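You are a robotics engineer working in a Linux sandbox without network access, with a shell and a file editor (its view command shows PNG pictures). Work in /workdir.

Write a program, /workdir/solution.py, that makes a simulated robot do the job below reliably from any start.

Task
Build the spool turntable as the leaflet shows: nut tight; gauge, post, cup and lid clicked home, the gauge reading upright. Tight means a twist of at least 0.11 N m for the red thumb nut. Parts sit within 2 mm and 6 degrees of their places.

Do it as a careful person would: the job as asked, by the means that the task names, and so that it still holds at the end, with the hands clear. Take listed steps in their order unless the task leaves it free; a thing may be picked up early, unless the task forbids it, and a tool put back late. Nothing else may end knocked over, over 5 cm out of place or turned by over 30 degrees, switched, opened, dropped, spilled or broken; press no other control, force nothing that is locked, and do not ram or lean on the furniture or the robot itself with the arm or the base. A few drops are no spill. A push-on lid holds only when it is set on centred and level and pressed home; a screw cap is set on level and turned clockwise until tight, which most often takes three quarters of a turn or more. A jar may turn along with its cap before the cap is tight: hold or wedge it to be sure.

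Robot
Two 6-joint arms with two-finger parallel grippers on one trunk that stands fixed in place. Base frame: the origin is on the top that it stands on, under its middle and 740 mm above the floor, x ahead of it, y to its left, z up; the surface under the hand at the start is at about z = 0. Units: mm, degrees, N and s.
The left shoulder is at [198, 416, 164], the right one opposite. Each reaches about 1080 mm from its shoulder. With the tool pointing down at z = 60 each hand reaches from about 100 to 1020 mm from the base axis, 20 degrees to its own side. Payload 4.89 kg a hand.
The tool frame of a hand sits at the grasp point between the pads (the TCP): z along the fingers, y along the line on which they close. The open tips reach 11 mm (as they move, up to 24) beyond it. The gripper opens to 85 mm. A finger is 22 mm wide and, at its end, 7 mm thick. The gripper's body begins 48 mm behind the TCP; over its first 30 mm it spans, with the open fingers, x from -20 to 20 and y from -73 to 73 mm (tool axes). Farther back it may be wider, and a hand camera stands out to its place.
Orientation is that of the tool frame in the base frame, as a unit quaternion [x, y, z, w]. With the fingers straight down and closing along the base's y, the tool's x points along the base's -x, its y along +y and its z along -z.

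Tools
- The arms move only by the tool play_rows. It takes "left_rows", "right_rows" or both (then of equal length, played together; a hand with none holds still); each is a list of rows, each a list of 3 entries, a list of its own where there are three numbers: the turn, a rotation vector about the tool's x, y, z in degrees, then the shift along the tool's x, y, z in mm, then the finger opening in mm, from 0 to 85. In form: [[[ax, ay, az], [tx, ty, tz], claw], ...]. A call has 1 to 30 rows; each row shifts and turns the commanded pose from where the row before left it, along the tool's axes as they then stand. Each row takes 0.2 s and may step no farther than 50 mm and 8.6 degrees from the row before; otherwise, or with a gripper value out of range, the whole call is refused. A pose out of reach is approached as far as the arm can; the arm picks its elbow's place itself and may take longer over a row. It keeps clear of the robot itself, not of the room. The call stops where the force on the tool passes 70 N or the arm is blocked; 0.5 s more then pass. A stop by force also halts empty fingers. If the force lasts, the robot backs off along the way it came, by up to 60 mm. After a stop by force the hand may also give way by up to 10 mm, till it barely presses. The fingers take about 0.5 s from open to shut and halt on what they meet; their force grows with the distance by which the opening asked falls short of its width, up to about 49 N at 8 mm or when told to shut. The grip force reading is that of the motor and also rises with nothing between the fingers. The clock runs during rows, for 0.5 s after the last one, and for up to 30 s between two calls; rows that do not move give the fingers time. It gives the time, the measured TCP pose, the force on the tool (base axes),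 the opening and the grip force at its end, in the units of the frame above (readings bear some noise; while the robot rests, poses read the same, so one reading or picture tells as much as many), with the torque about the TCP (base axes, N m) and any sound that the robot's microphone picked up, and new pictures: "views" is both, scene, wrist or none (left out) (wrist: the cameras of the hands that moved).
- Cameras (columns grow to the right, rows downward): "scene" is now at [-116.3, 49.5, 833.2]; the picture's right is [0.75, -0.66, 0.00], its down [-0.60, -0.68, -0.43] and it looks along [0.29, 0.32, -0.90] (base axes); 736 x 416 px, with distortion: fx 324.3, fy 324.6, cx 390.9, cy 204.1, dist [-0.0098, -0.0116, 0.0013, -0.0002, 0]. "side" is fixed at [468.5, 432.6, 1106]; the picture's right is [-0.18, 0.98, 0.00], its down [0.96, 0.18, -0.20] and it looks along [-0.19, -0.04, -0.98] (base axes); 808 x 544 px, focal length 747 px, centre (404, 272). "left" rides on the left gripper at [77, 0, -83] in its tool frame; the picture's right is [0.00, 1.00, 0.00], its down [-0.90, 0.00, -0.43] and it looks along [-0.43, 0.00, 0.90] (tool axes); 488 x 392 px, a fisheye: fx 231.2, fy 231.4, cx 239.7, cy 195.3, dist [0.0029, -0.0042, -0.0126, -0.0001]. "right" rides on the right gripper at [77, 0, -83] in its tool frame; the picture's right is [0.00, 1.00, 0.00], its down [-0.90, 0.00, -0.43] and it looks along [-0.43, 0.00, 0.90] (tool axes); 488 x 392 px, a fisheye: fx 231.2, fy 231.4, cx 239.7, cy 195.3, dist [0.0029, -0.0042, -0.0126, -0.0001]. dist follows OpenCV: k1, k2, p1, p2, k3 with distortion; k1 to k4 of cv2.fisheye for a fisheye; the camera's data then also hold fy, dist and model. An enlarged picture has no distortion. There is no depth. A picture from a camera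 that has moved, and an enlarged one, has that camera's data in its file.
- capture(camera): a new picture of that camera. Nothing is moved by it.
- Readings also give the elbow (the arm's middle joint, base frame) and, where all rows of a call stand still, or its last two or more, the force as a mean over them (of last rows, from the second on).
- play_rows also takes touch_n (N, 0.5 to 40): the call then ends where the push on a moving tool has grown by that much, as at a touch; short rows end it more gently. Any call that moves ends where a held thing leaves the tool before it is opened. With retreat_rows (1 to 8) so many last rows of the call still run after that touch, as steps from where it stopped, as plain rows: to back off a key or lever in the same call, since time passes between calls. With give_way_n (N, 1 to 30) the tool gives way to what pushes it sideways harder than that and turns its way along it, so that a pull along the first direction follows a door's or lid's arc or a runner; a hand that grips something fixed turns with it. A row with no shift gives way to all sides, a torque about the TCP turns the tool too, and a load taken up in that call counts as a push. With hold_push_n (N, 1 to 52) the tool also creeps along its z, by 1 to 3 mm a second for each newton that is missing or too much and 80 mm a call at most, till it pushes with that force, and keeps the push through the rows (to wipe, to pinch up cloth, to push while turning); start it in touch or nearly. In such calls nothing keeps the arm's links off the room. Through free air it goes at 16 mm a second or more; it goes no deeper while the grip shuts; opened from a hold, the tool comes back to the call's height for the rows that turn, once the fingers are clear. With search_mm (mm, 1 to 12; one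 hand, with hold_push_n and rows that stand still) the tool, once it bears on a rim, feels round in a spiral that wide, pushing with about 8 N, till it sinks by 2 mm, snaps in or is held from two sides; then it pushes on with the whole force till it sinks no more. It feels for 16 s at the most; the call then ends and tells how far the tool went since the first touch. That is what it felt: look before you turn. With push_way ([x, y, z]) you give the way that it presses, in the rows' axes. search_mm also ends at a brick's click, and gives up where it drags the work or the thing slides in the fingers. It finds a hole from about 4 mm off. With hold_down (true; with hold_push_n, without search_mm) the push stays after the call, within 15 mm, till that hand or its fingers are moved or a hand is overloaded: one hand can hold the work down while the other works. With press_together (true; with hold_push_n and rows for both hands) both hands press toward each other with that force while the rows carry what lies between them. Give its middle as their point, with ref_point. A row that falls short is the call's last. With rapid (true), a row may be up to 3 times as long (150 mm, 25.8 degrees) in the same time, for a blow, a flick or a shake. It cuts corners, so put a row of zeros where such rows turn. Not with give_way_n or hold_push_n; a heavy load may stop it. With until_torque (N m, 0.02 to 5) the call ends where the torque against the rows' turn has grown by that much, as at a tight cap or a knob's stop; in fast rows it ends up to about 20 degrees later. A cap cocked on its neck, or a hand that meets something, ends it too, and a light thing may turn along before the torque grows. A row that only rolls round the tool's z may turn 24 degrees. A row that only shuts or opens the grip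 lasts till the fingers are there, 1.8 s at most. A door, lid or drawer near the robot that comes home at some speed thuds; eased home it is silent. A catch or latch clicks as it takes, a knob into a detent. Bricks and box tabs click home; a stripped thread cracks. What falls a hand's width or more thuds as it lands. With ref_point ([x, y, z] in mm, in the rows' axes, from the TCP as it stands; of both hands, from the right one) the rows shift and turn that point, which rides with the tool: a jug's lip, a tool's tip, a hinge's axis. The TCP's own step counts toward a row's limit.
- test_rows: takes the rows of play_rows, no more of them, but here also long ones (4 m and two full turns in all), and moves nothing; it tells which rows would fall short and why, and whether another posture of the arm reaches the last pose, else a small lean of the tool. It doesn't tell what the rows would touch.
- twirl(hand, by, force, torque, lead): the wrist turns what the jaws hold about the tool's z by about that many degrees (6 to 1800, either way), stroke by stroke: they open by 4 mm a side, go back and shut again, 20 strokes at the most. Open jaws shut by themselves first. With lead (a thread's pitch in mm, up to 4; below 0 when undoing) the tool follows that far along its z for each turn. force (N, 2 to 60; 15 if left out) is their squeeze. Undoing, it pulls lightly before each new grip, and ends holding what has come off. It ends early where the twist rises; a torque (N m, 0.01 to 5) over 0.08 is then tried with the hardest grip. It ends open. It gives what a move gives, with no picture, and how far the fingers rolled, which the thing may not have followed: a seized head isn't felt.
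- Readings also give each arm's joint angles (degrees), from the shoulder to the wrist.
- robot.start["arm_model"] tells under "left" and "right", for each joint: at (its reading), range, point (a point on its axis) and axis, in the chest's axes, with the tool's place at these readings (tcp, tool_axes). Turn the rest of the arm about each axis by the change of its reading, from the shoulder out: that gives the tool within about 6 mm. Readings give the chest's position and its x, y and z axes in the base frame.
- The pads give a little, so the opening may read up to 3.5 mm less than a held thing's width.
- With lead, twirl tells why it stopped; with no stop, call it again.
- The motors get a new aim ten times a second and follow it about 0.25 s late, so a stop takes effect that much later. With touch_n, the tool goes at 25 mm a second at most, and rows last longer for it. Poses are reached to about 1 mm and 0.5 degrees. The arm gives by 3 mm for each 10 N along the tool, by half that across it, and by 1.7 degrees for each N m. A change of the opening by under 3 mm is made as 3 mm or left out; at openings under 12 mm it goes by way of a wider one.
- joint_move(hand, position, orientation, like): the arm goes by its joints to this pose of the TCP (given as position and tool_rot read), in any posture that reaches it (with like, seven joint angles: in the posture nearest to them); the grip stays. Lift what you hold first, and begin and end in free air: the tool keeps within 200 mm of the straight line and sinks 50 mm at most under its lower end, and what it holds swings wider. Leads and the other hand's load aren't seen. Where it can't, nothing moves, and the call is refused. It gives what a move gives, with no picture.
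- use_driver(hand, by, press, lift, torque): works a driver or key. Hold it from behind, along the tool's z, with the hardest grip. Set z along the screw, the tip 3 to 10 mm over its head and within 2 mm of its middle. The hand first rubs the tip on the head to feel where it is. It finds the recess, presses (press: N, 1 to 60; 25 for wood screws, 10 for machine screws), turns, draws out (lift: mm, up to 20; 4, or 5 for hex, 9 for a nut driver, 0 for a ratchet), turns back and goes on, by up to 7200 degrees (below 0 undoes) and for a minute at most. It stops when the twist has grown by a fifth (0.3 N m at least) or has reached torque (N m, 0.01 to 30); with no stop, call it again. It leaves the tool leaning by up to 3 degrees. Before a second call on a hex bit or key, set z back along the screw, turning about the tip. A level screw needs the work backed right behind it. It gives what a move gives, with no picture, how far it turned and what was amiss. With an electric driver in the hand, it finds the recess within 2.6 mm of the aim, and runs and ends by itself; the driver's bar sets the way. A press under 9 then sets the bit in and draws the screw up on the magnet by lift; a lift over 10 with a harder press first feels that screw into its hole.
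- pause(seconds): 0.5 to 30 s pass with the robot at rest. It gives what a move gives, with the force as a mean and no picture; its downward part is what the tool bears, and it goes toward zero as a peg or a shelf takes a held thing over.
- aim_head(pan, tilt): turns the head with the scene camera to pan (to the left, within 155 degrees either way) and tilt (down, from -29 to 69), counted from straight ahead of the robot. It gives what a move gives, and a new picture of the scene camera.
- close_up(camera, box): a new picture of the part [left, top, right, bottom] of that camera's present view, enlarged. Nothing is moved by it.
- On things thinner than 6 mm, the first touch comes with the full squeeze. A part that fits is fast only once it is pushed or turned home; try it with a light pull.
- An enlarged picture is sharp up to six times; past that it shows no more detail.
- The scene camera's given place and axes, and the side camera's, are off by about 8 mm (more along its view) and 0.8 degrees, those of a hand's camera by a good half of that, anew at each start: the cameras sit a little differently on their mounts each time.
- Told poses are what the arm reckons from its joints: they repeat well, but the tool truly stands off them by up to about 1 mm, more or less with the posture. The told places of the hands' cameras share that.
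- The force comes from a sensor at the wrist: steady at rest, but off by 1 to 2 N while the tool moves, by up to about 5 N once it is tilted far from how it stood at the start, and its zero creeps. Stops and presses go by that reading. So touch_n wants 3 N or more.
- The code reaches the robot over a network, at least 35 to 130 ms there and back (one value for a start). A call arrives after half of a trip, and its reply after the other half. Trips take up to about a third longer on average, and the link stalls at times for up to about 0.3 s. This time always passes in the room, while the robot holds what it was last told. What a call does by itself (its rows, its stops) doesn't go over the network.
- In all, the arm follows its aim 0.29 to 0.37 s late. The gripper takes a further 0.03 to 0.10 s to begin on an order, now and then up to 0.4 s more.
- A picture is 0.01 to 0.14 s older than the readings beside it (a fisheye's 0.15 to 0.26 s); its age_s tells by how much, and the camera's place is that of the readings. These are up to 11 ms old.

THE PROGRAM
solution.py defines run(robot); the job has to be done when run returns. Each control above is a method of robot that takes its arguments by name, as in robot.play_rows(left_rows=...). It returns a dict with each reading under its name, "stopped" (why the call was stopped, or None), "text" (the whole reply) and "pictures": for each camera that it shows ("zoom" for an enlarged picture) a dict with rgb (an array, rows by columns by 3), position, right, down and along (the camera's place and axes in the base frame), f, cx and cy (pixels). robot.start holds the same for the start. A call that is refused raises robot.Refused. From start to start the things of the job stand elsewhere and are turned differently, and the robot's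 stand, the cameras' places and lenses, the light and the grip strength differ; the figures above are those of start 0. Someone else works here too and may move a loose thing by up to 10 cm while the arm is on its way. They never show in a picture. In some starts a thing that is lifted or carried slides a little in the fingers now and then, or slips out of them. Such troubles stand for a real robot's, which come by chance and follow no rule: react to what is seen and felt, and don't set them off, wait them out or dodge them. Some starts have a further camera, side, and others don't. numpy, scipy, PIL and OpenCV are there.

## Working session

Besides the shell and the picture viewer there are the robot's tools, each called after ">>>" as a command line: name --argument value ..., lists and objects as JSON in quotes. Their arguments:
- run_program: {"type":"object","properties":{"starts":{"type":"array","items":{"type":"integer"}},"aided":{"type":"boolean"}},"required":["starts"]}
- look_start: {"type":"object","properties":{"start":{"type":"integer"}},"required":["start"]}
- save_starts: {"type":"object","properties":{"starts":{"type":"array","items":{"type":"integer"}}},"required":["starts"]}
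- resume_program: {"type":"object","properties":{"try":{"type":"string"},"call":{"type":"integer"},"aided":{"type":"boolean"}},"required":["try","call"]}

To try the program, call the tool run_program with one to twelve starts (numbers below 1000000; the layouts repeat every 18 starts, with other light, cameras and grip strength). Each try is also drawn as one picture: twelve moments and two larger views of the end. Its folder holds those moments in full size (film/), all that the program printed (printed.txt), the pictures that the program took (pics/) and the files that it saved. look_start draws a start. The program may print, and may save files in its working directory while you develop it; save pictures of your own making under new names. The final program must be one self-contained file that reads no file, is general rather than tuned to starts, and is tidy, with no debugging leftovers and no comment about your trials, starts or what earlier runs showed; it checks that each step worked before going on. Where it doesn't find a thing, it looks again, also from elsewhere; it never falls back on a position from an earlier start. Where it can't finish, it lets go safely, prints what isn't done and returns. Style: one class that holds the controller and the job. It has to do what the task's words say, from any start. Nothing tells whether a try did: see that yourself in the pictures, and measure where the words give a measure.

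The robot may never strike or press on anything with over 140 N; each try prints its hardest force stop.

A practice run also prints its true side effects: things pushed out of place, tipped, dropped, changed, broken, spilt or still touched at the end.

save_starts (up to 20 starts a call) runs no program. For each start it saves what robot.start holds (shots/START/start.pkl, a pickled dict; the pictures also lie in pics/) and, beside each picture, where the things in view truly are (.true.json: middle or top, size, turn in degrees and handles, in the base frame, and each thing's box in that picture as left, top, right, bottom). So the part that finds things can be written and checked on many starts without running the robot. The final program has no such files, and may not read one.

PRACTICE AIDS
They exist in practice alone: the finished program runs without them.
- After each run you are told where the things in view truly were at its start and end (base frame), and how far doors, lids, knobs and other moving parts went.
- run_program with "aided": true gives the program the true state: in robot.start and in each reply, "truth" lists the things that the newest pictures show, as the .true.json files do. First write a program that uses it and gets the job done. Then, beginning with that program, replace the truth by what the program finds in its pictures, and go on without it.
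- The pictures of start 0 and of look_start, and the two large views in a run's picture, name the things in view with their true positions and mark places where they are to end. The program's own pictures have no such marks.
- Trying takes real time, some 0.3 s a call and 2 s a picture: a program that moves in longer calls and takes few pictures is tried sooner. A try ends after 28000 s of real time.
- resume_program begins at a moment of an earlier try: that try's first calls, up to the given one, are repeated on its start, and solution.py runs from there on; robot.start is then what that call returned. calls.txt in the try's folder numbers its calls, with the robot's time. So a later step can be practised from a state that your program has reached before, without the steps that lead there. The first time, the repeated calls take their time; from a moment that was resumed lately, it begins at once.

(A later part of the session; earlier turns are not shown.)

```bash
cd /workdir/dev && wc -l p*.py && ls
```

```text
   667 p1_geometry.py
   326 p2_core.py
   369 p3_find.py
   634 p4_job.py
    21 patch_t.py
    16 pl.py
  2033 total
balls.py
base.py
build.sh
cal.py
cal2.py
cal3.py
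cal4.py
cal5.py
dims.py
ed.py
feat_t.py
final.py
g.py
geo.py
gl_t.py
gl_t2.py
h.py
lay.py
lf.py
lf2.py
lg.py
meas.py
mo_t.py
mont.py
mv.py
off.py
p1_geometry.py
p2_core.py
p3_find.py
p4_job.py
patch_t.py
pl.py
resume.py
rt_t.py
shine_t.py
si_t.py
sol.py
str_t.py
sv.py
t_cal.py
t_drop.py
t_nut.py
t_rec.py
t_run.py
t_spool.py
t_survey.py
tr.py
tt_t.py
tu_t.py
vw.py
```

View /tmp/a.png

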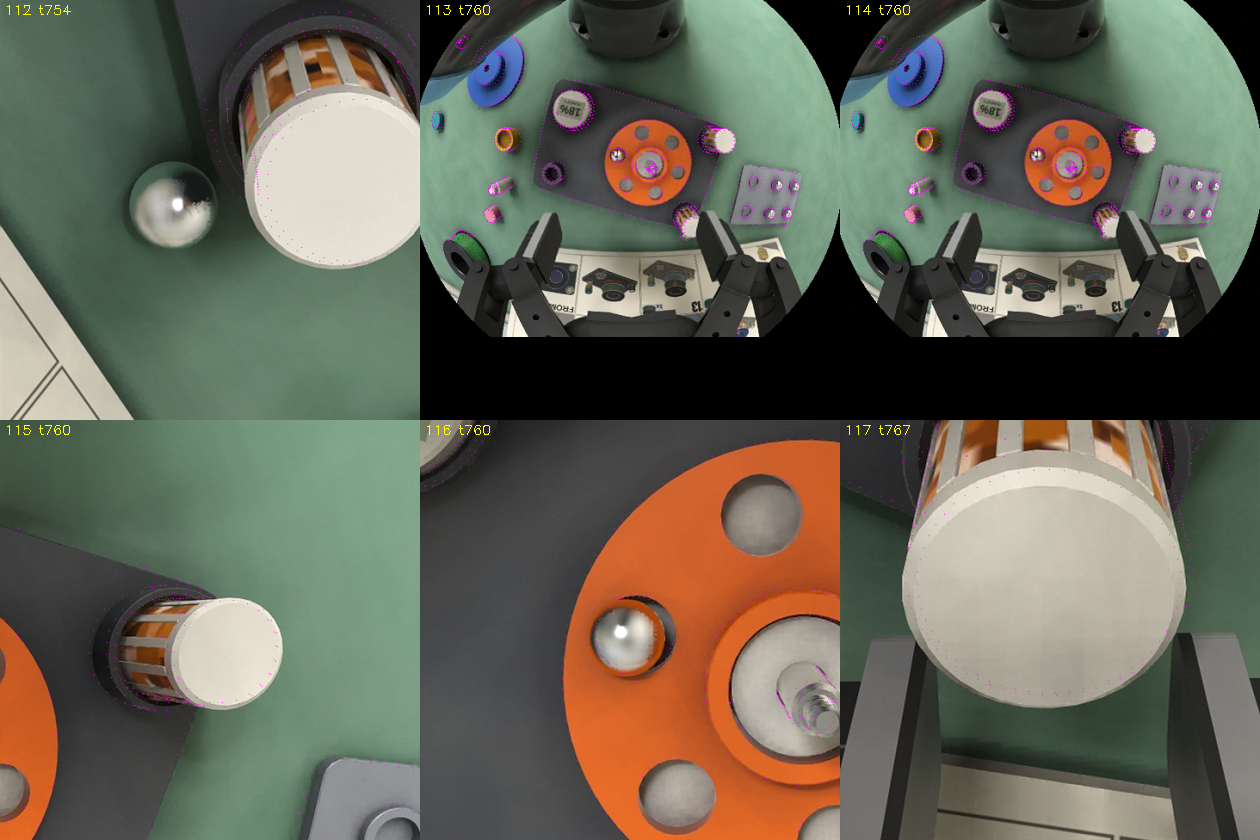

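```bash
cd /workdir/dev && cat p4_job.py | sed -n 1,330p
```

```text
    # ----------------------------------------------------------------------- planning

    def effort(self, hand, pos, rot, opening, rise, ignore=()):
        """How awkward it is to come straight down to a pose: infinite if it is out of
        reach or the hand would touch something, else more the less room there is."""
        rolls = [wrist_roll(hand, pos + height * UP, rot) for height in (0, rise)]
        if None in rolls:
            return np.inf
        points = hand_points(opening)
        rooms = self.room(points @ rot.T + [[pos], [pos + 9 * UP]], ignore)
        exact, raised = (rooms - CLEARANCE * (points[:, 2] < -32)).min(1)
        if min(exact, raised) < 0.4:
            return np.inf
        return (20 / min(raised, 10) + abs(rolls[0]) / 90 + abs(pitch_of(rot)) / 15
                + 2 * (not well_in_reach(hand, pos, rot)) + self.misgiving(hand, pos, rot))

    def mounted(self, kind):
        return next((item for item in self.group(self.known("base")) if item.kind == kind), None)

    def loose(self, kind):
        """The part of this kind that is to be mounted next."""
        base = self.known("base")
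        parts = [item for item in self.things if item.kind == kind and item.on is not base]
        return min(parts, key=lambda item: np.linalg.norm(item.pos - base.pos))

    def goal(self, step):
        """Where the foot of a step's part is to end."""
        support = self.mounted(step.support)
        return np.array([*(support.pos + support.rot @ (*step.site, 0))[:2], step.seat])

    def on_site(self, step, part):
        """Whether a part stands in a step's site, though maybe not quite down."""
        miss = part.pos - self.goal(step)
        askew = wrap(heading(part.rot) - heading(self.known("base").rot), part.shape.repeat or 1)
        return (hypot(*miss[:2]) < 3 and -8 < miss[2] < max(step.entry - step.seat - 3, 4)
                and tilt_of(part.rot) < 6 and abs(askew) < 4.5)

    def seat_pose(self, step, grip, yaw, pitch):
        """The tool's pose when a part, held in this grip, is on its seat at this yaw.
        The pitch is free for a ball alone."""
        if step.kind != "ball":
            rot = self.known("base").rot @ turn([0, 0, yaw]) @ grip.rot.T
            return self.goal(step) - rot @ grip.pos, rot
        rot = stance(yaw, pitch)
        pos = self.goal(step) + BALL_RADIUS * UP - rot @ (grip.pos + BALL_RADIUS * grip.rot[:, 2])
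        lowest = (hand_points(2 * BALL_RADIUS) @ rot[2]).min() + pos[2]
        return pos + max(0, step.entry + 1.5 - lowest) * UP, rot

    def seating(self, step, grip):
        """The effort of seating a part held in this grip, and the best yaw and pitch for it."""
        form, options = grip.part.shape, []
        for facing in product(range(0, 360, form.repeat or 15), PITCHES if step.kind == "ball" else [0]):
            pos, rot = self.seat_pose(step, grip, *facing)
            lookout = pos + turn([0, 0, heading(rot)]) @ (form.reach + 30, 0, step.hover - step.seat)
            effort = self.effort(step.hand, pos, rot, form.grip[0] + RELEASE,
                                 step.hover - step.seat, [grip.part])
            options.append((effort + 1.5 * (not well_in_reach(step.hand, lookout, rot)), facing))
        return min(options)

    def seatable(self, step, shift=np.zeros(3)):
        """Whether the step's hand could seat its part, were the base shifted by so much."""
        subjects, part = self.group(self.known("base")), thing(step.kind, np.zeros(3))
        move_together(subjects, shift, np.eye(3))
        possible = any(self.seating(step, grip_on(step.hand, part, *grip_pose(part, yaw, pitch)))[0] < np.inf
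                       for pitch in PITCHES[:3] for yaw in range(0, part.shape.repeat or 1, 30))
        move_together(subjects, -shift, np.eye(3))
        return possible

    def plan(self, step, part):
        """The yaw and pitch at which a part is most easily both picked up and seated;
        None if it doesn't stand upright or there is no such grip."""
        if tilt_of(part.rot) > 1:
            return None
        best, least = None, np.inf
        for pitch in (0,) if step.kind == "nut" else PITCHES:
            seatings = {}
            for yaw in range(0, 360, 15):
                pos, rot = grip_pose(part, yaw, pitch)
                effort = self.effort(step.hand, pos, rot, part.shape.grip[0] + APPROACH, TALLEST, [part])
                effort += abs(pitch) * (part.kind in ("ball", "spool"))
                if effort < least:
                    key = yaw % (part.shape.repeat or 15)
                    if key not in seatings:
                        seatings[key] = self.seating(step, grip_on(step.hand, part, pos, rot))[0]
                    if effort + seatings[key] < least:
                        best, least = (yaw, pitch), effort + seatings[key]
        self.note('plan', step.kind, best, float(least))
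        return best

    def workplace(self, steps):
        """The easiest shift of the base that brings the next steps, and if possible all, in
        reach; and the loose parts that are in its way."""
        base = self.known("base")
        rim = np.vstack([line((*first, 2), (*second, 2), 8)[0] for first, second in
                         zip(BASE_CORNERS, np.roll(BASE_CORNERS, 1, 0))]) @ base.rot.T + base.pos
        others = [item for item in self.things if item is not base and item.on is not base]
        best, least = None, np.inf
        for x, y in sorted(product(range(-120, 121, 8), repeat=2), key=np.linalg.norm):
            shift, cost = np.array([x, y, 0.0]), hypot(x, y)
            if cost < least and all(in_reach(step, base.pos + shift, base.rot, 14) for step in run_of(steps)):
                spaces = [gaps(item, rim + np.linspace(0, shift, 8)[:, None]).min(1) for item in others]
                struck = [space.min() < min(3, space[0] - 1) for space in spaces]
                cramp = max(20 - space[-1] for space, hit in zip(spaces, struck) if not hit)
                cost += 150 * sum(struck) + 1.5 * max(0, cramp)
                cost += 50 * (not all(in_reach(step, base.pos + shift, base.rot, 14) for step in steps))
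                if (cost < least and all(item.shape.grip for item in compress(others, struck))
                        and self.seatable(steps[0], shift) and self.seatable(steps[0], 0.6 * shift)):
                    best, least = (shift, list(compress(others, struck))), cost
        if best is None:
            raise LookupError("there is no free place for the base within reach")
        return best

    def resting_poses(self, step, grip):
        """Tool poses that stand a held part on a free place, near where it was taken from,
        at which the step's hand can take it again."""
        part, tray = grip.part, self.known("tray")
        if part.kind == "ball":
            places = np.c_[TRAY_SEATS, np.full(len(TRAY_SEATS), tray.shape.plate.top)] @ tray.rot.T + tray.pos
        else:
            places = np.c_[[grip.origin[:2], *FREE_PLACES], np.zeros(len(FREE_PLACES) + 1)]
        others = [item for item in self.things if item is not part and (item is not tray or part.kind != "ball")]
        berths = {} if part.kind == "ball" else {"base": 50, "column": 90}
        space = np.min([gaps(item, places + 4 * UP) - berths.get(item.kind, 0)
                        for item in others], axis=0) - part.shape.reach
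        costs = np.linalg.norm(places - grip.origin, axis=1) + 6 * (40 - space).clip(0)
        pitch = resting_pitch(grip)[0]
        points = np.vstack([skin(part.shape) @ grip.rot.T + grip.pos,
                            hand_points(part.shape.grip[0] + RELEASE) + [0, 0, 1]])
        height = -(points @ stance(0, pitch)[2]).min()
        for place in places[[k for k in np.argsort(costs) if space[k] > 4]]:
            poses = [(place - rot @ grip.pos * [1, 1, 0] + height * UP, rot)
                     for rot in (stance(yaw, pitch) for yaw in range(0, 360, 30))]
            efforts = [self.effort(grip.hand, pos + UP, rot, part.shape.grip[0] + RELEASE, TALLEST, [part])
                       + np.linalg.norm(turn_between(self.aim[grip.hand][1], rot)) / 90 for pos, rot in poses]
            if min(efforts) < np.inf and in_reach(step, place - np.r_[step.where, step.seat], np.eye(3)):
                yield poses[np.argmin(efforts)]

    # ----------------------------------------------------------------------- checking

    def close_look(self, hand, item, margin):
        """An enlarged picture that takes in a part and a margin round it."""
        return self.look(hand, middle_of(item), hypot(item.shape.reach, item.shape.top / 2) + margin)

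    def sight(self, hand, part, shift, least):
        """Matches a standing part, with the tray if that carries it, in a close picture.
        Returns whether it is there."""
        subjects = self.group(part.on or part)
        before = subjects[0].pos, subjects[0].rot
        view = self.close_look(hand, part, shift + 4)
        score = self.fit_on_table(view, subjects, shift)
        there = score > 0.2 and gleams(view, part) if part.kind == "ball" else score > least
        self.note('sight', part.kind, score, there, subjects[0].pos - before[0], heading(part.rot))
        if not there:
            move_together(subjects, before[0] - subjects[0].pos, before[1] @ subjects[0].rot.T)
        return there

    def sight_base(self, view, shift=4, swing=2, support="base"):
        """Matches the base with all that is on it, or one support that it carries.
        Returns whether that is where it was thought to be, give or take a little."""
        subjects = self.group(self.mounted(support))
        before = subjects[0].pos, subjects[0].rot
        score = self.fit_on_table(view, subjects, shift, swing)
        self.note('base' if view.dist is not None else 'support', score, (subjects[0].pos - before[0]) @ view.rot, subjects[0].pos, heading(subjects[0].rot))
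        if score < 0.22:
            move_together(subjects, before[0] - subjects[0].pos, before[1] @ subjects[0].rot.T)
        return score >= 0.22

    def locate_base(self, hand):
        """Goes to where the whole base is in plain view and finds just where it stands."""
        for _ in range(3):
            base = self.known("base")
            self.bring_in(hand)
            self.face(hand, base.pos + 40 * UP, 0, -15, 110)
            if self.sight_base(self.look(hand), 10, 5):
                return
            self.find_again(hand, base)
        raise LookupError("the base cannot be made out")

    def steady(self):
        """Whether the held part lies in the fingers as it did at the first such look.
        A small slide is measured and allowed for; a ball finds its pocket anyway."""
        grip, part = self.held, self.follow_hand()
        if part.kind == "ball":
            return True
        view = self.close_look(grip.hand, part, 8)
        if part.marks is None:
            part.marks = marks_on(view, part)
            grip.score = self.agreement(view, [part])
            self.note('marks', len(part.marks[0]), grip.score)
            return True
        still = self.agreement(view, [part])
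        ways = np.zeros((3, 6))
        ways[0, :3], ways[1, :3], ways[2, 3:] = view.rot[:, 0], view.rot[:, 2], view.rot[:, 1]
        moved = self.match([view], [part], ways, (3, 3, 6))
        seen = grip_on(grip.hand, part, view.pos, view.rot)
        self.note('in hand', still / grip.score, moved / grip.score, seen.pos - grip.pos, turn_between(grip.rot.T, seen.rot.T)[1], self.state[grip.hand + '_width'])
        if moved > max(0.75 * grip.score, still + 0.07):
            self.note('SLID')
            grip.pos, grip.rot = seen.pos, seen.rot
            return True
        self.follow_hand()
        return still > 0.45 * grip.score

    def check_grip(self):
        if not self.steady():
            raise RuntimeError(f"the {self.held.part.kind} has slid in the fingers")

    def seen_on_site(self, hand, step, part):
        """Whether a close picture shows a part on the site where it was put."""
        view, before = self.close_look(hand, part, 8), (part.pos, part.rot)
        if part.kind == "ball":
            self.note('placed', gleams(view, part), self.agreement(view, [part]), shine(view, part.pos[None] + 8 * UP))
            return gleams(view, part)
        ways, spans = (IN_SPACE_TURNING, (2, 2, 3, 6)) if part.shape.repeat else (IN_SPACE, (2, 2, 3))
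        score = self.match([view], [part], ways, spans)
        there = score > 0.33 and self.on_site(step, part)
        self.note('placed', score, there, (part.pos - before[0]) @ view.rot, wrap(heading(part.rot) - heading(before[1])))
        part.pos, part.rot = before
        return there

    def inspect(self, hand):
        """Looks whether the parts that merely rest in their sites are still there, as far as
        they are uncovered. The step of one that is not counts as undone again."""
        self.locate_base(hand)
        view = self.look(hand)
        for step in self.steps:
            part = step.part
            if part and part.kind in ("pod", "ball", "felt"):
                rim = ring(part.pos, part.shape.reach, part.pos[2] + part.shape.top, 8)[0]
                if self.in_sight(view, rim, [part]).all() and not self.seen_on_site(hand, step, part):
                    part.on = step.part = None

    # ----------------------------------------------------------------------- handling

    def come_down(self, hand, pos, rot, height, point):
        """Lowers the tool to a pose, or until it touches something.
        From `height` on, a point of the tool keeps exactly over its place."""
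        target = pos + rot @ point
        stopped = self.play(hand, [(pos + height * UP, rot)], pace=4, rest=3, touch_n=6)
        here, axes = self.pose(hand)
        miss = (target - here - axes @ point) * [1, 1, 0]
        if not stopped and np.linalg.norm(miss) > 0.4:
            pos = pos + miss
            stopped = self.play(hand, [(pos + height * UP, rot)], rest=3)
        if not stopped:
            self.play(hand, [(pos, rot)], pace=3, rest=2, touch_n=5)

    def press(self, hand, force, bottom, **options):
        """Pushes straight down with a force until something clicks or the tool sinks no more.
        If it gets below the height `bottom`, the fingers are merely sliding."""
        for _ in range(5):
            before, clicked = self.pose(hand)[0][2], self.clicked
            down = -self.aim[hand][1][2]
            self.play(hand, [], rest=8, hold_push_n=force, push_way=down.tolist(), **options)
            self.aim[hand] = self.pose(hand)
            height = self.aim[hand][0][2]
            self.note('pressed', force, options, before - height, np.array(self.state[hand + "_ft_force"]), self.clicked)
            if options or self.clicked != clicked or before - height < 1 or height < bottom - 2:
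                return

    def rise(self, hand, height):
        pos, rot = self.aim[hand]
        self.glide(hand, [(pos + height * UP, rot)], 12)

    def grasp(self, hand, part, pos, rot):
        """Comes down on a part from just above it and closes the fingers."""
        width = part.shape.grip[0]
        self.tried.append((hand, pos, rot, 2))
        self.glide(hand, [(np.array([*pos[:2], self.aim[hand][0][2] - 6]), rot)])
        if self.play(hand, [(pos, rot)], pace=4, rest=2, touch_n=6):
            raise RuntimeError(f"the fingers met something on their way to the {part.kind}")
        self.set_fingers(hand, FELT_PINCH if part.kind == "felt" else 0)
        self.play(hand, [], rest=2)
        self.note('grip', part.kind, self.state[hand + "_width"], self.state[hand + "_gripper_force"], np.array(self.state[hand + "_ft_force"]), self.pose(hand)[0] - pos)
        if not 0.55 * width < self.state[hand + "_width"] < width + 3:
            raise RuntimeError(f"the fingers did not close on the {part.kind}")

    def draw_out(self):
        """Moves the held part a little to the side if anything overhangs it."""
        hand, part = self.held.hand, self.follow_hand()
        pos, rot = self.aim[hand]
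        fingers = hand_points(self.state[hand + "_width"]) @ rot.T + pos + 2 * UP
        points = skin(part.shape) @ part.rot.T + part.pos
        sweep = points[points[:, 2] > middle_of(part)[2]] + np.arange(2, 40, 4)[:, None, None] * UP
        shifts = [np.array([x, y, 0.0]) for x, y in product((0, -7, 7), repeat=2)]
        shift = max((each for each in shifts if not each.any() or self.room(fingers + each, [part]).min() > 0),
                    key=lambda each: min(2, self.room(sweep + each, [part]).min()))
        if shift.any():
            self.note('draw out', shift)
            self.play(hand, [(pos + shift + UP, rot)], pace=2, rest=2, touch_n=6)

    def shift_base(self, steps):
        """Slides the base, by its stud or platter, to where the next steps are in reach.
        Loose parts in its way are stood aside first."""
        base, (shift, in_the_way) = self.known("base"), self.workplace(steps)
        for part in in_the_way:
            step = next(step for step in steps if step.kind == part.kind)
            self.hunt(step.hand, part, [middle_of(part)])
            self.take_up(step, part)
            self.back_off(step)
            self.hunt(step.hand, part, [middle_of(part)])

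        def handle():
            return self.mounted("platter") or thing("stud", base.pos + base.rot @ (*STUD, 0))

        opening, options = handle().shape.grip[0] + 20, []
        for hand, yaw, pitch in product(SIDES, range(0, 360, 15), (20, *PITCHES)):
            pos, rot = grip_pose(handle(), yaw, pitch)
            if well_in_reach(hand, pos + shift, rot):
                effort = self.effort(hand, pos, rot, opening, 50, [handle()])
                options.append((effort + 3 * (hand != steps[0].hand), hand, (yaw, pitch)))
        effort, hand, facing = min(options, default=(np.inf, None, None))
        self.note('shift', shift, hand, facing, float(effort))
        if effort == np.inf:
            raise LookupError("the base is out of reach")
        self.locate_base(hand)
        pos, rot = grip_pose(handle(), *facing)
        self.travel(hand, pos + 45 * UP, rot, opening, TALLEST + 25)
        if not self.sight_base(self.look(hand)):
            raise RuntimeError("the base was moved")
        pos, rot = grip_pose(handle(), *facing)
        self.grasp(hand, handle(), pos, rot)
        stopped = self.play(hand, [(pos + shift, rot)], pace=5, rest=2, touch_n=25)
        move_together(self.group(base), (self.pose(hand)[0] - pos) * [1, 1, 0], np.eye(3))
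        self.note('shifted', stopped, np.array(self.state[hand + "_ft_force"]))
        self.set_fingers(hand, opening)
        self.rise(hand, 45)

    def hover_over(self, step, part):
```

```bash
cd /workdir/dev && cat p4_job.py | sed -n 330,640p
```

```text
    def hover_over(self, step, part):
        """Takes the open hand to just above the best grip on a part; returns that grip's
        yaw and pitch."""
        facing, (width, low) = self.plan(step, part), part.shape.grip
        if facing is None:
            raise LookupError(f"no way to grip the {part.kind}")
        pos, rot = grip_pose(part, *facing)
        self.travel(step.hand, pos + (part.shape.top - low + 16) * UP, rot, width + APPROACH, TALLEST + 25)
        return facing

    def pick(self, step, part):
        """Grips a standing part and measures how it lies in the hand."""
        for _ in range(3):
            facing, expected = self.hover_over(step, part), heading(part.rot)
            if not self.sight(step.hand, part, 7, 0.38):
                raise LookupError(f"the {part.kind} is not where it was")
            if abs(wrap(heading(part.rot) - expected, part.shape.repeat or 1)) < 10:
                break
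        self.grasp(step.hand, part, *grip_pose(part, *facing))
        if part.kind != "ball" and not self.sight(step.hand, part, 2.5, 0.25) and part.kind == "felt":
            raise RuntimeError("the felt is not between the fingers")
        part.on, self.held = None, grip_on(step.hand, part, *self.pose(step.hand))
        self.check_grip()
        self.draw_out()

    def take_aim(self, step):
        """Carries the part to just short of its site, measures where that is and goes on
        to hover over it. Returns the tool's pose with the part on its seat."""
        hand, grip = step.hand, self.held
        effort, facing = self.seating(step, grip)
        if effort == np.inf:
            raise LookupError(f"no way to seat the {step.kind}")
        pos, rot = self.seat_pose(step, grip, *facing)
        lift, reach = (step.hover - step.seat) * UP, grip.part.shape.reach
        points = self.carried_points(hand) @ rot.T
        stops = [pos + lift + turn([0, 0, heading(rot)]) @ (distance, 0, rise)
                 for distance in (reach + 30, reach + 15, 15, 0) for rise in (0, 15, 30)]
        stops = [stop for stop in stops if step.kind != "ball" and well_in_reach(hand, stop, rot)
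                 and self.room(points + stop, [grip.part]).min() > LOAD_CLEARANCE]
        self.travel(hand, (stops or [pos + lift])[0], rot, clearance=LOAD_CLEARANCE)
        self.check_grip()
        if not self.sight_base(self.look(hand)):
            raise RuntimeError("the base was moved")
        wide = step.support in DISCS
        view = self.look(hand, self.goal(step) + (step.entry - step.seat) * UP, 60 if wide else 32)
        self.sight_base(view, 3, 4 if step.support == "cage" else 0, step.support)
        pos, rot = self.seat_pose(step, grip, *facing)
        self.travel(hand, pos + lift, rot)
        self.check_grip()
        return self.seat_pose(step, grip, *facing)

    def insert(self, step):
        """Carries the held part to its site and pushes it down on its seat.
        Returns whether it is surely home."""
        hand, depth = step.hand, step.entry - step.seat
        pos, rot = self.take_aim(step)

        def to_go():
            return self.follow_hand().pos[2] - step.seat

        self.come_down(hand, pos - 0.5 * UP, rot, depth + 3.5, self.held.pos)
        self.note('lowered', self.state["stopped"], to_go(), np.array(self.state[hand + "_ft_force"]))
        if step.kind == "ball":
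            return True
        for options in ({}, {"search_mm": 3}):
            if to_go() > depth - 3:
                self.check_grip()
                self.press(hand, 8, pos[2], **options)
        if to_go() > depth - 3:
            raise RuntimeError(f"the {step.kind} did not go in")
        if step.kind == "nut":
            self.start_thread(hand)
            return False
        for force in (12, 25, 38):
            if (not self.clicked and to_go() > -2) if step.clicks else to_go() > 1.2:
                self.press(hand, force, pos[2])
        self.note('inserted', to_go(), self.clicked)
        return self.clicked if step.clicks else self.steady() and to_go() <= 1.2

    def start_thread(self, hand):
        """Turns the held nut under a light push until a light pull finds that it has caught."""
        rot = self.aim[hand][1]
        for back in (0, -100, -100):
            pos = self.aim[hand][0]
            self.play(hand, [(pos, rot), (pos, rot @ turn([0, 0, back]))])
            self.play(hand, [(pos, rot), (pos, rot @ turn([0, 0, 100]))], hold_push_n=6, until_torque=NUT_TORQUE)
            pos, axes = self.aim[hand] = self.pose(hand)
            self.play(hand, [(pos + 3.5 * UP, axes)], pace=1, rest=2)
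            stopped = self.play(hand, [(pos + 7.5 * UP, axes)], pace=0.5, rest=2, touch_n=3)
            self.note('caught', stopped, self.pose(hand)[0] - pos, np.array(self.state[hand + "_ft_force"]))
            if stopped or self.pose(hand)[0][2] - pos[2] < 2:
                return
        raise RuntimeError("the nut did not catch its thread")

    def tighten(self, hand):
        """Turns the nut between the fingers until the twist rises."""
        for _ in range(5):
            self.call("twirl", hand=hand, by=1080, force=30, torque=NUT_TORQUE, lead=THREAD_PITCH)
            self.aim[hand] = self.pose(hand)
            self.note('twirl', self.pose(hand)[0], self.state["stopped"])
            if self.state["stopped"]:
                break
        if "rose to the torque" not in (self.state["stopped"] or ""):
            raise RuntimeError("the nut did not come tight")

    def push_home(self, step, part):
        """Presses on a part's top with the fingertips, as hard as need be, and makes sure
        that it has clicked or is down on its seat."""
        hand, rot = step.hand, self.aim[step.hand][1]
        opening = min(85, max(0, 2 * max(part.shape.drums, key=lambda d: d.top).radius - 12))
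        self.set_fingers(hand, opening)
        point = np.array([11 * np.clip(pitch_of(rot) / 5, -1, 1), 0, tip_length(opening)])
        pos = part.pos + part.shape.top * UP - rot @ point
        self.glide(hand, [(np.array([*pos[:2], self.aim[hand][0][2]]), rot)], 12)
        self.play(hand, [(pos, rot)], pace=3, rest=2, touch_n=5)
        for force in (36, 52) if step.clicks else (10,) if step.kind in ("nut", "felt") else (10, 36):
            self.press(hand, force, pos[2])
            to_go = self.pose(hand)[0][2] - pos[2]
            home = self.clicked if step.clicks else to_go < 1.5
            if home or to_go < -3:
                break
        self.note('pushed', self.pose(hand)[0] - pos, self.clicked)
        self.rise(hand, 20)
        if not home:
            raise RuntimeError(f"the {part.kind} is not down on its seat")

    def finish(self, step, part, home):
        """With the fingers round a part on its site: tightens it if it is the nut, lets go
        and makes sure that it is home."""
        base = self.known("base")
        part.pos, part.rot, part.on = self.goal(step), base.rot, base
        if step.kind == "nut":
            self.tighten(step.hand)
            part.pos[2] = NUT_HOME
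        self.set_fingers(step.hand, part.shape.grip[0] + RELEASE)
        pos, rot = self.aim[step.hand]
        tips = pos[2] + (hand_points(part.shape.grip[0]) @ rot[2]).min()
        self.rise(step.hand, part.pos[2] + part.shape.top + 16 - tips)
        self.sight_base(self.look(step.hand))
        if not self.seen_on_site(step.hand, step, part) and not (step.clicks and self.clicked):
            raise RuntimeError(f"the {part.kind} is not on its site")
        if not home:
            self.push_home(step, part)
        step.part = part

    # ----------------------------------------------------------------------- recovering

    def put_down(self, step):
        """Stands the held part on a free place, feeling for the table, and lets go."""
        hand = self.held.hand
        self.rise(hand, 15)
        for pos, rot in islice(self.resting_poses(step, self.held), 12):
            with suppress(LookupError):
                self.travel(hand, pos + 25 * UP, rot, clearance=DOUBTFUL_CLEARANCE)
                self.play(hand, [(pos - 12 * UP, rot)], pace=2, touch_n=4)
                self.note('put down', pos, pitch_of(rot), self.pose(hand)[0] - pos)
                self.let_go()
                return
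        raise LookupError(f"there is no free place for the {self.held.part.kind}")

    def withdraw(self, hand):
        """Takes the hand up over all things: straight, or outward if the arm can fold no further."""
        pos, rot = self.aim[hand]
        outward = np.array([pos[0] - 60, pos[1] - 420 * SIDES[hand], 0])
        paths = [[(np.array([*pos[:2], TALLEST + 55]) + share * outward, rot)] for share in (0, 0.1, 0.25, 0.5)]
        self.glide(hand, next((path for path in paths if self.can_follow(hand, path)), paths[0]), 12)

    def back_off(self, step):
        """Gets the hands empty and clear after a trouble."""
        if self.held and step.clicks and self.clicked:
            self.let_go()
        if self.held:
            self.put_down(step)
        for hand in SIDES:
            if self.aim[hand][0][2] < TALLEST + 54:
                self.set_fingers(hand, max(self.opening[hand], self.state[hand + "_width"] + RELEASE))
                self.withdraw(hand)

    def take_up(self, step, part):
        """Grips a part that lies awry, or that the step's hand can't take as it stands,
        so that it can be stood up elsewhere."""
        opening, options = part.shape.grip[0] + APPROACH, []
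        for hand, (pos, rot) in product(SIDES, rescue_grips(part)):
            effort = self.effort(hand, pos, rot, opening, TALLEST, [part])
            if effort < np.inf:
                poorly = resting_pitch(grip_on(hand, part, pos, rot))[1]
                options.append((effort + 20 * poorly + 4 * (hand != step.hand), hand, pos, rot))
        for effort, hand, pos, rot in sorted(options, key=lambda each: each[0])[:8]:
            with suppress(LookupError):
                self.note('take up', hand, heading(rot), pitch_of(rot), float(effort))
                self.bring_in(hand)
                self.travel(hand, pos + 35 * UP, rot, opening, TALLEST + 25)
                self.grasp(hand, part, pos, rot)
                part.on, self.held = None, grip_on(hand, part, *self.pose(hand))
                return self.draw_out()
        raise LookupError(f"no way to grip the {part.kind}")

    def recover(self, steps, part):
        """After a trouble, finds the part and sees to it that it can be picked up again.
        If it is in the site of one of the steps already, returns that step."""
        step = steps[0]
        for _ in range(4):
            self.back_off(step)
            part.pos = part.pos - max(0, middle_of(part)[2] - TALLEST + 10) * UP
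            self.locate_base(step.hand)
            if step.clicks and self.clicked:
                part.pos, part.rot = self.goal(step), self.known("base").rot
                return step
            if part.on and part.on.kind == "tray":
                self.find_again(step.hand, part.on)
            part.on, middle = None, middle_of(part)
            guesses = [np.array([*middle[:2], self.surface(middle[None])[0][0] + part.shape.top / 2])]
            if hypot(*(middle - self.goal(step))[:2]) < 15:
                guesses.insert(0, self.goal(step) + part.shape.top / 2 * UP)
            self.hunt(step.hand, part, guesses)
            if part.kind == "ball" and gaps(self.known("tray"), part.pos + 2 * UP) < -1:
                part.on = self.known("tray")
            site = next((each for each in steps if each.kind == part.kind and self.on_site(each, part)), None)
            if site or not tilt_of(part.rot) and not self.seatable(step):
                return site
            for hand in sorted(SIDES, key=lambda name: name != step.hand):
                if self.plan(Record(**{**vars(step), "hand": hand}), part):
                    step.hand = hand
                    return None
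            self.take_up(step, part)
        raise RuntimeError(f"the {part.kind} could not be stood up")

    # ----------------------------------------------------------------------- building

    def get_ready(self, steps):
        """Brings in the next step's hand, and the base into its reach."""
        hand, base = steps[0].hand, self.known("base")
        if np.linalg.norm(self.aim[hand][0] - PARKING[hand][0]) < 5 or len(steps) == len(STEPS):
            self.locate_base(hand)
        if not all(in_reach(step, base.pos, base.rot) for step in run_of(steps)) or not self.seatable(steps[0]):
            self.shift_base(steps)
            self.locate_base(hand)

    def undone(self):
        return [step for step in self.steps if not step.part]

    def mount_next(self):
        """Mounts the part of the first undone step, over and again if need be. A dropped pod
        or ball may land in the site of a later step, or knock an earlier part out of its own."""
        steps = self.undone()
        step, part = steps[0], self.loose(steps[0].kind)
        self.clicked, self.tried = False, []
        for attempt in range(ATTEMPTS):
            try:
                site = self.recover(steps, part) if attempt else None
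                if site and (site.kind == "ball" or site.clicks and self.clicked):
                    part.pos, part.on, site.part = self.goal(site), self.known("base"), part
                    return
                if site:
                    self.grasp(site.hand, part, *grip_pose(part, *self.hover_over(site, part)))
                    if site.kind == "nut" and part.pos[2] > site.seat - 1.5:
                        self.start_thread(site.hand)
                    return self.finish(site, part, False)
                if attempt:
                    self.inspect(step.hand)
                    if len(self.undone()) > len(steps):
                        return
                self.get_ready(steps)
                self.pick(step, part)
                home = self.insert(step)
                return self.finish(step, self.let_go(), home)
            except self.troubles as trouble:
                self.note('TROUBLE', trouble)
                if attempt == ATTEMPTS - 1:
                    raise

    def build(self):
        """Mounts all the parts in order, and once more any that has left its site."""
        for _ in range(len(STEPS) + ATTEMPTS):
            self.snap(next(k for k, step in enumerate(self.steps) if not step.part))
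            self.mount_next()
            if not self.undone():
                self.inspect(STEPS[-1].hand)
            if not self.undone():
                return

    def run(self):
        """Does the whole job; failing that, leaves the hands empty and says what is left."""
        try:
            try:
                self.survey()
            except self.troubles as trouble:
                self.note('TROUBLE', trouble)
                self.back_off(STEPS[0])
                self.survey()
            self.build()
        except Exception as trouble:
            self.note('GAVE UP', trouble)
            print(f"Stopped: {trouble}.")
            with suppress(*self.troubles):
                self.back_off((self.undone() or self.steps)[0])
        if self.undone():
            print("Not mounted: " + ", ".join(step.kind for step in self.undone()) + ".")
        for hand in SIDES:
            with suppress(*self.troubles):
                self.park(hand)


def run(robot):
    TurntableBuilder(robot).run()
```

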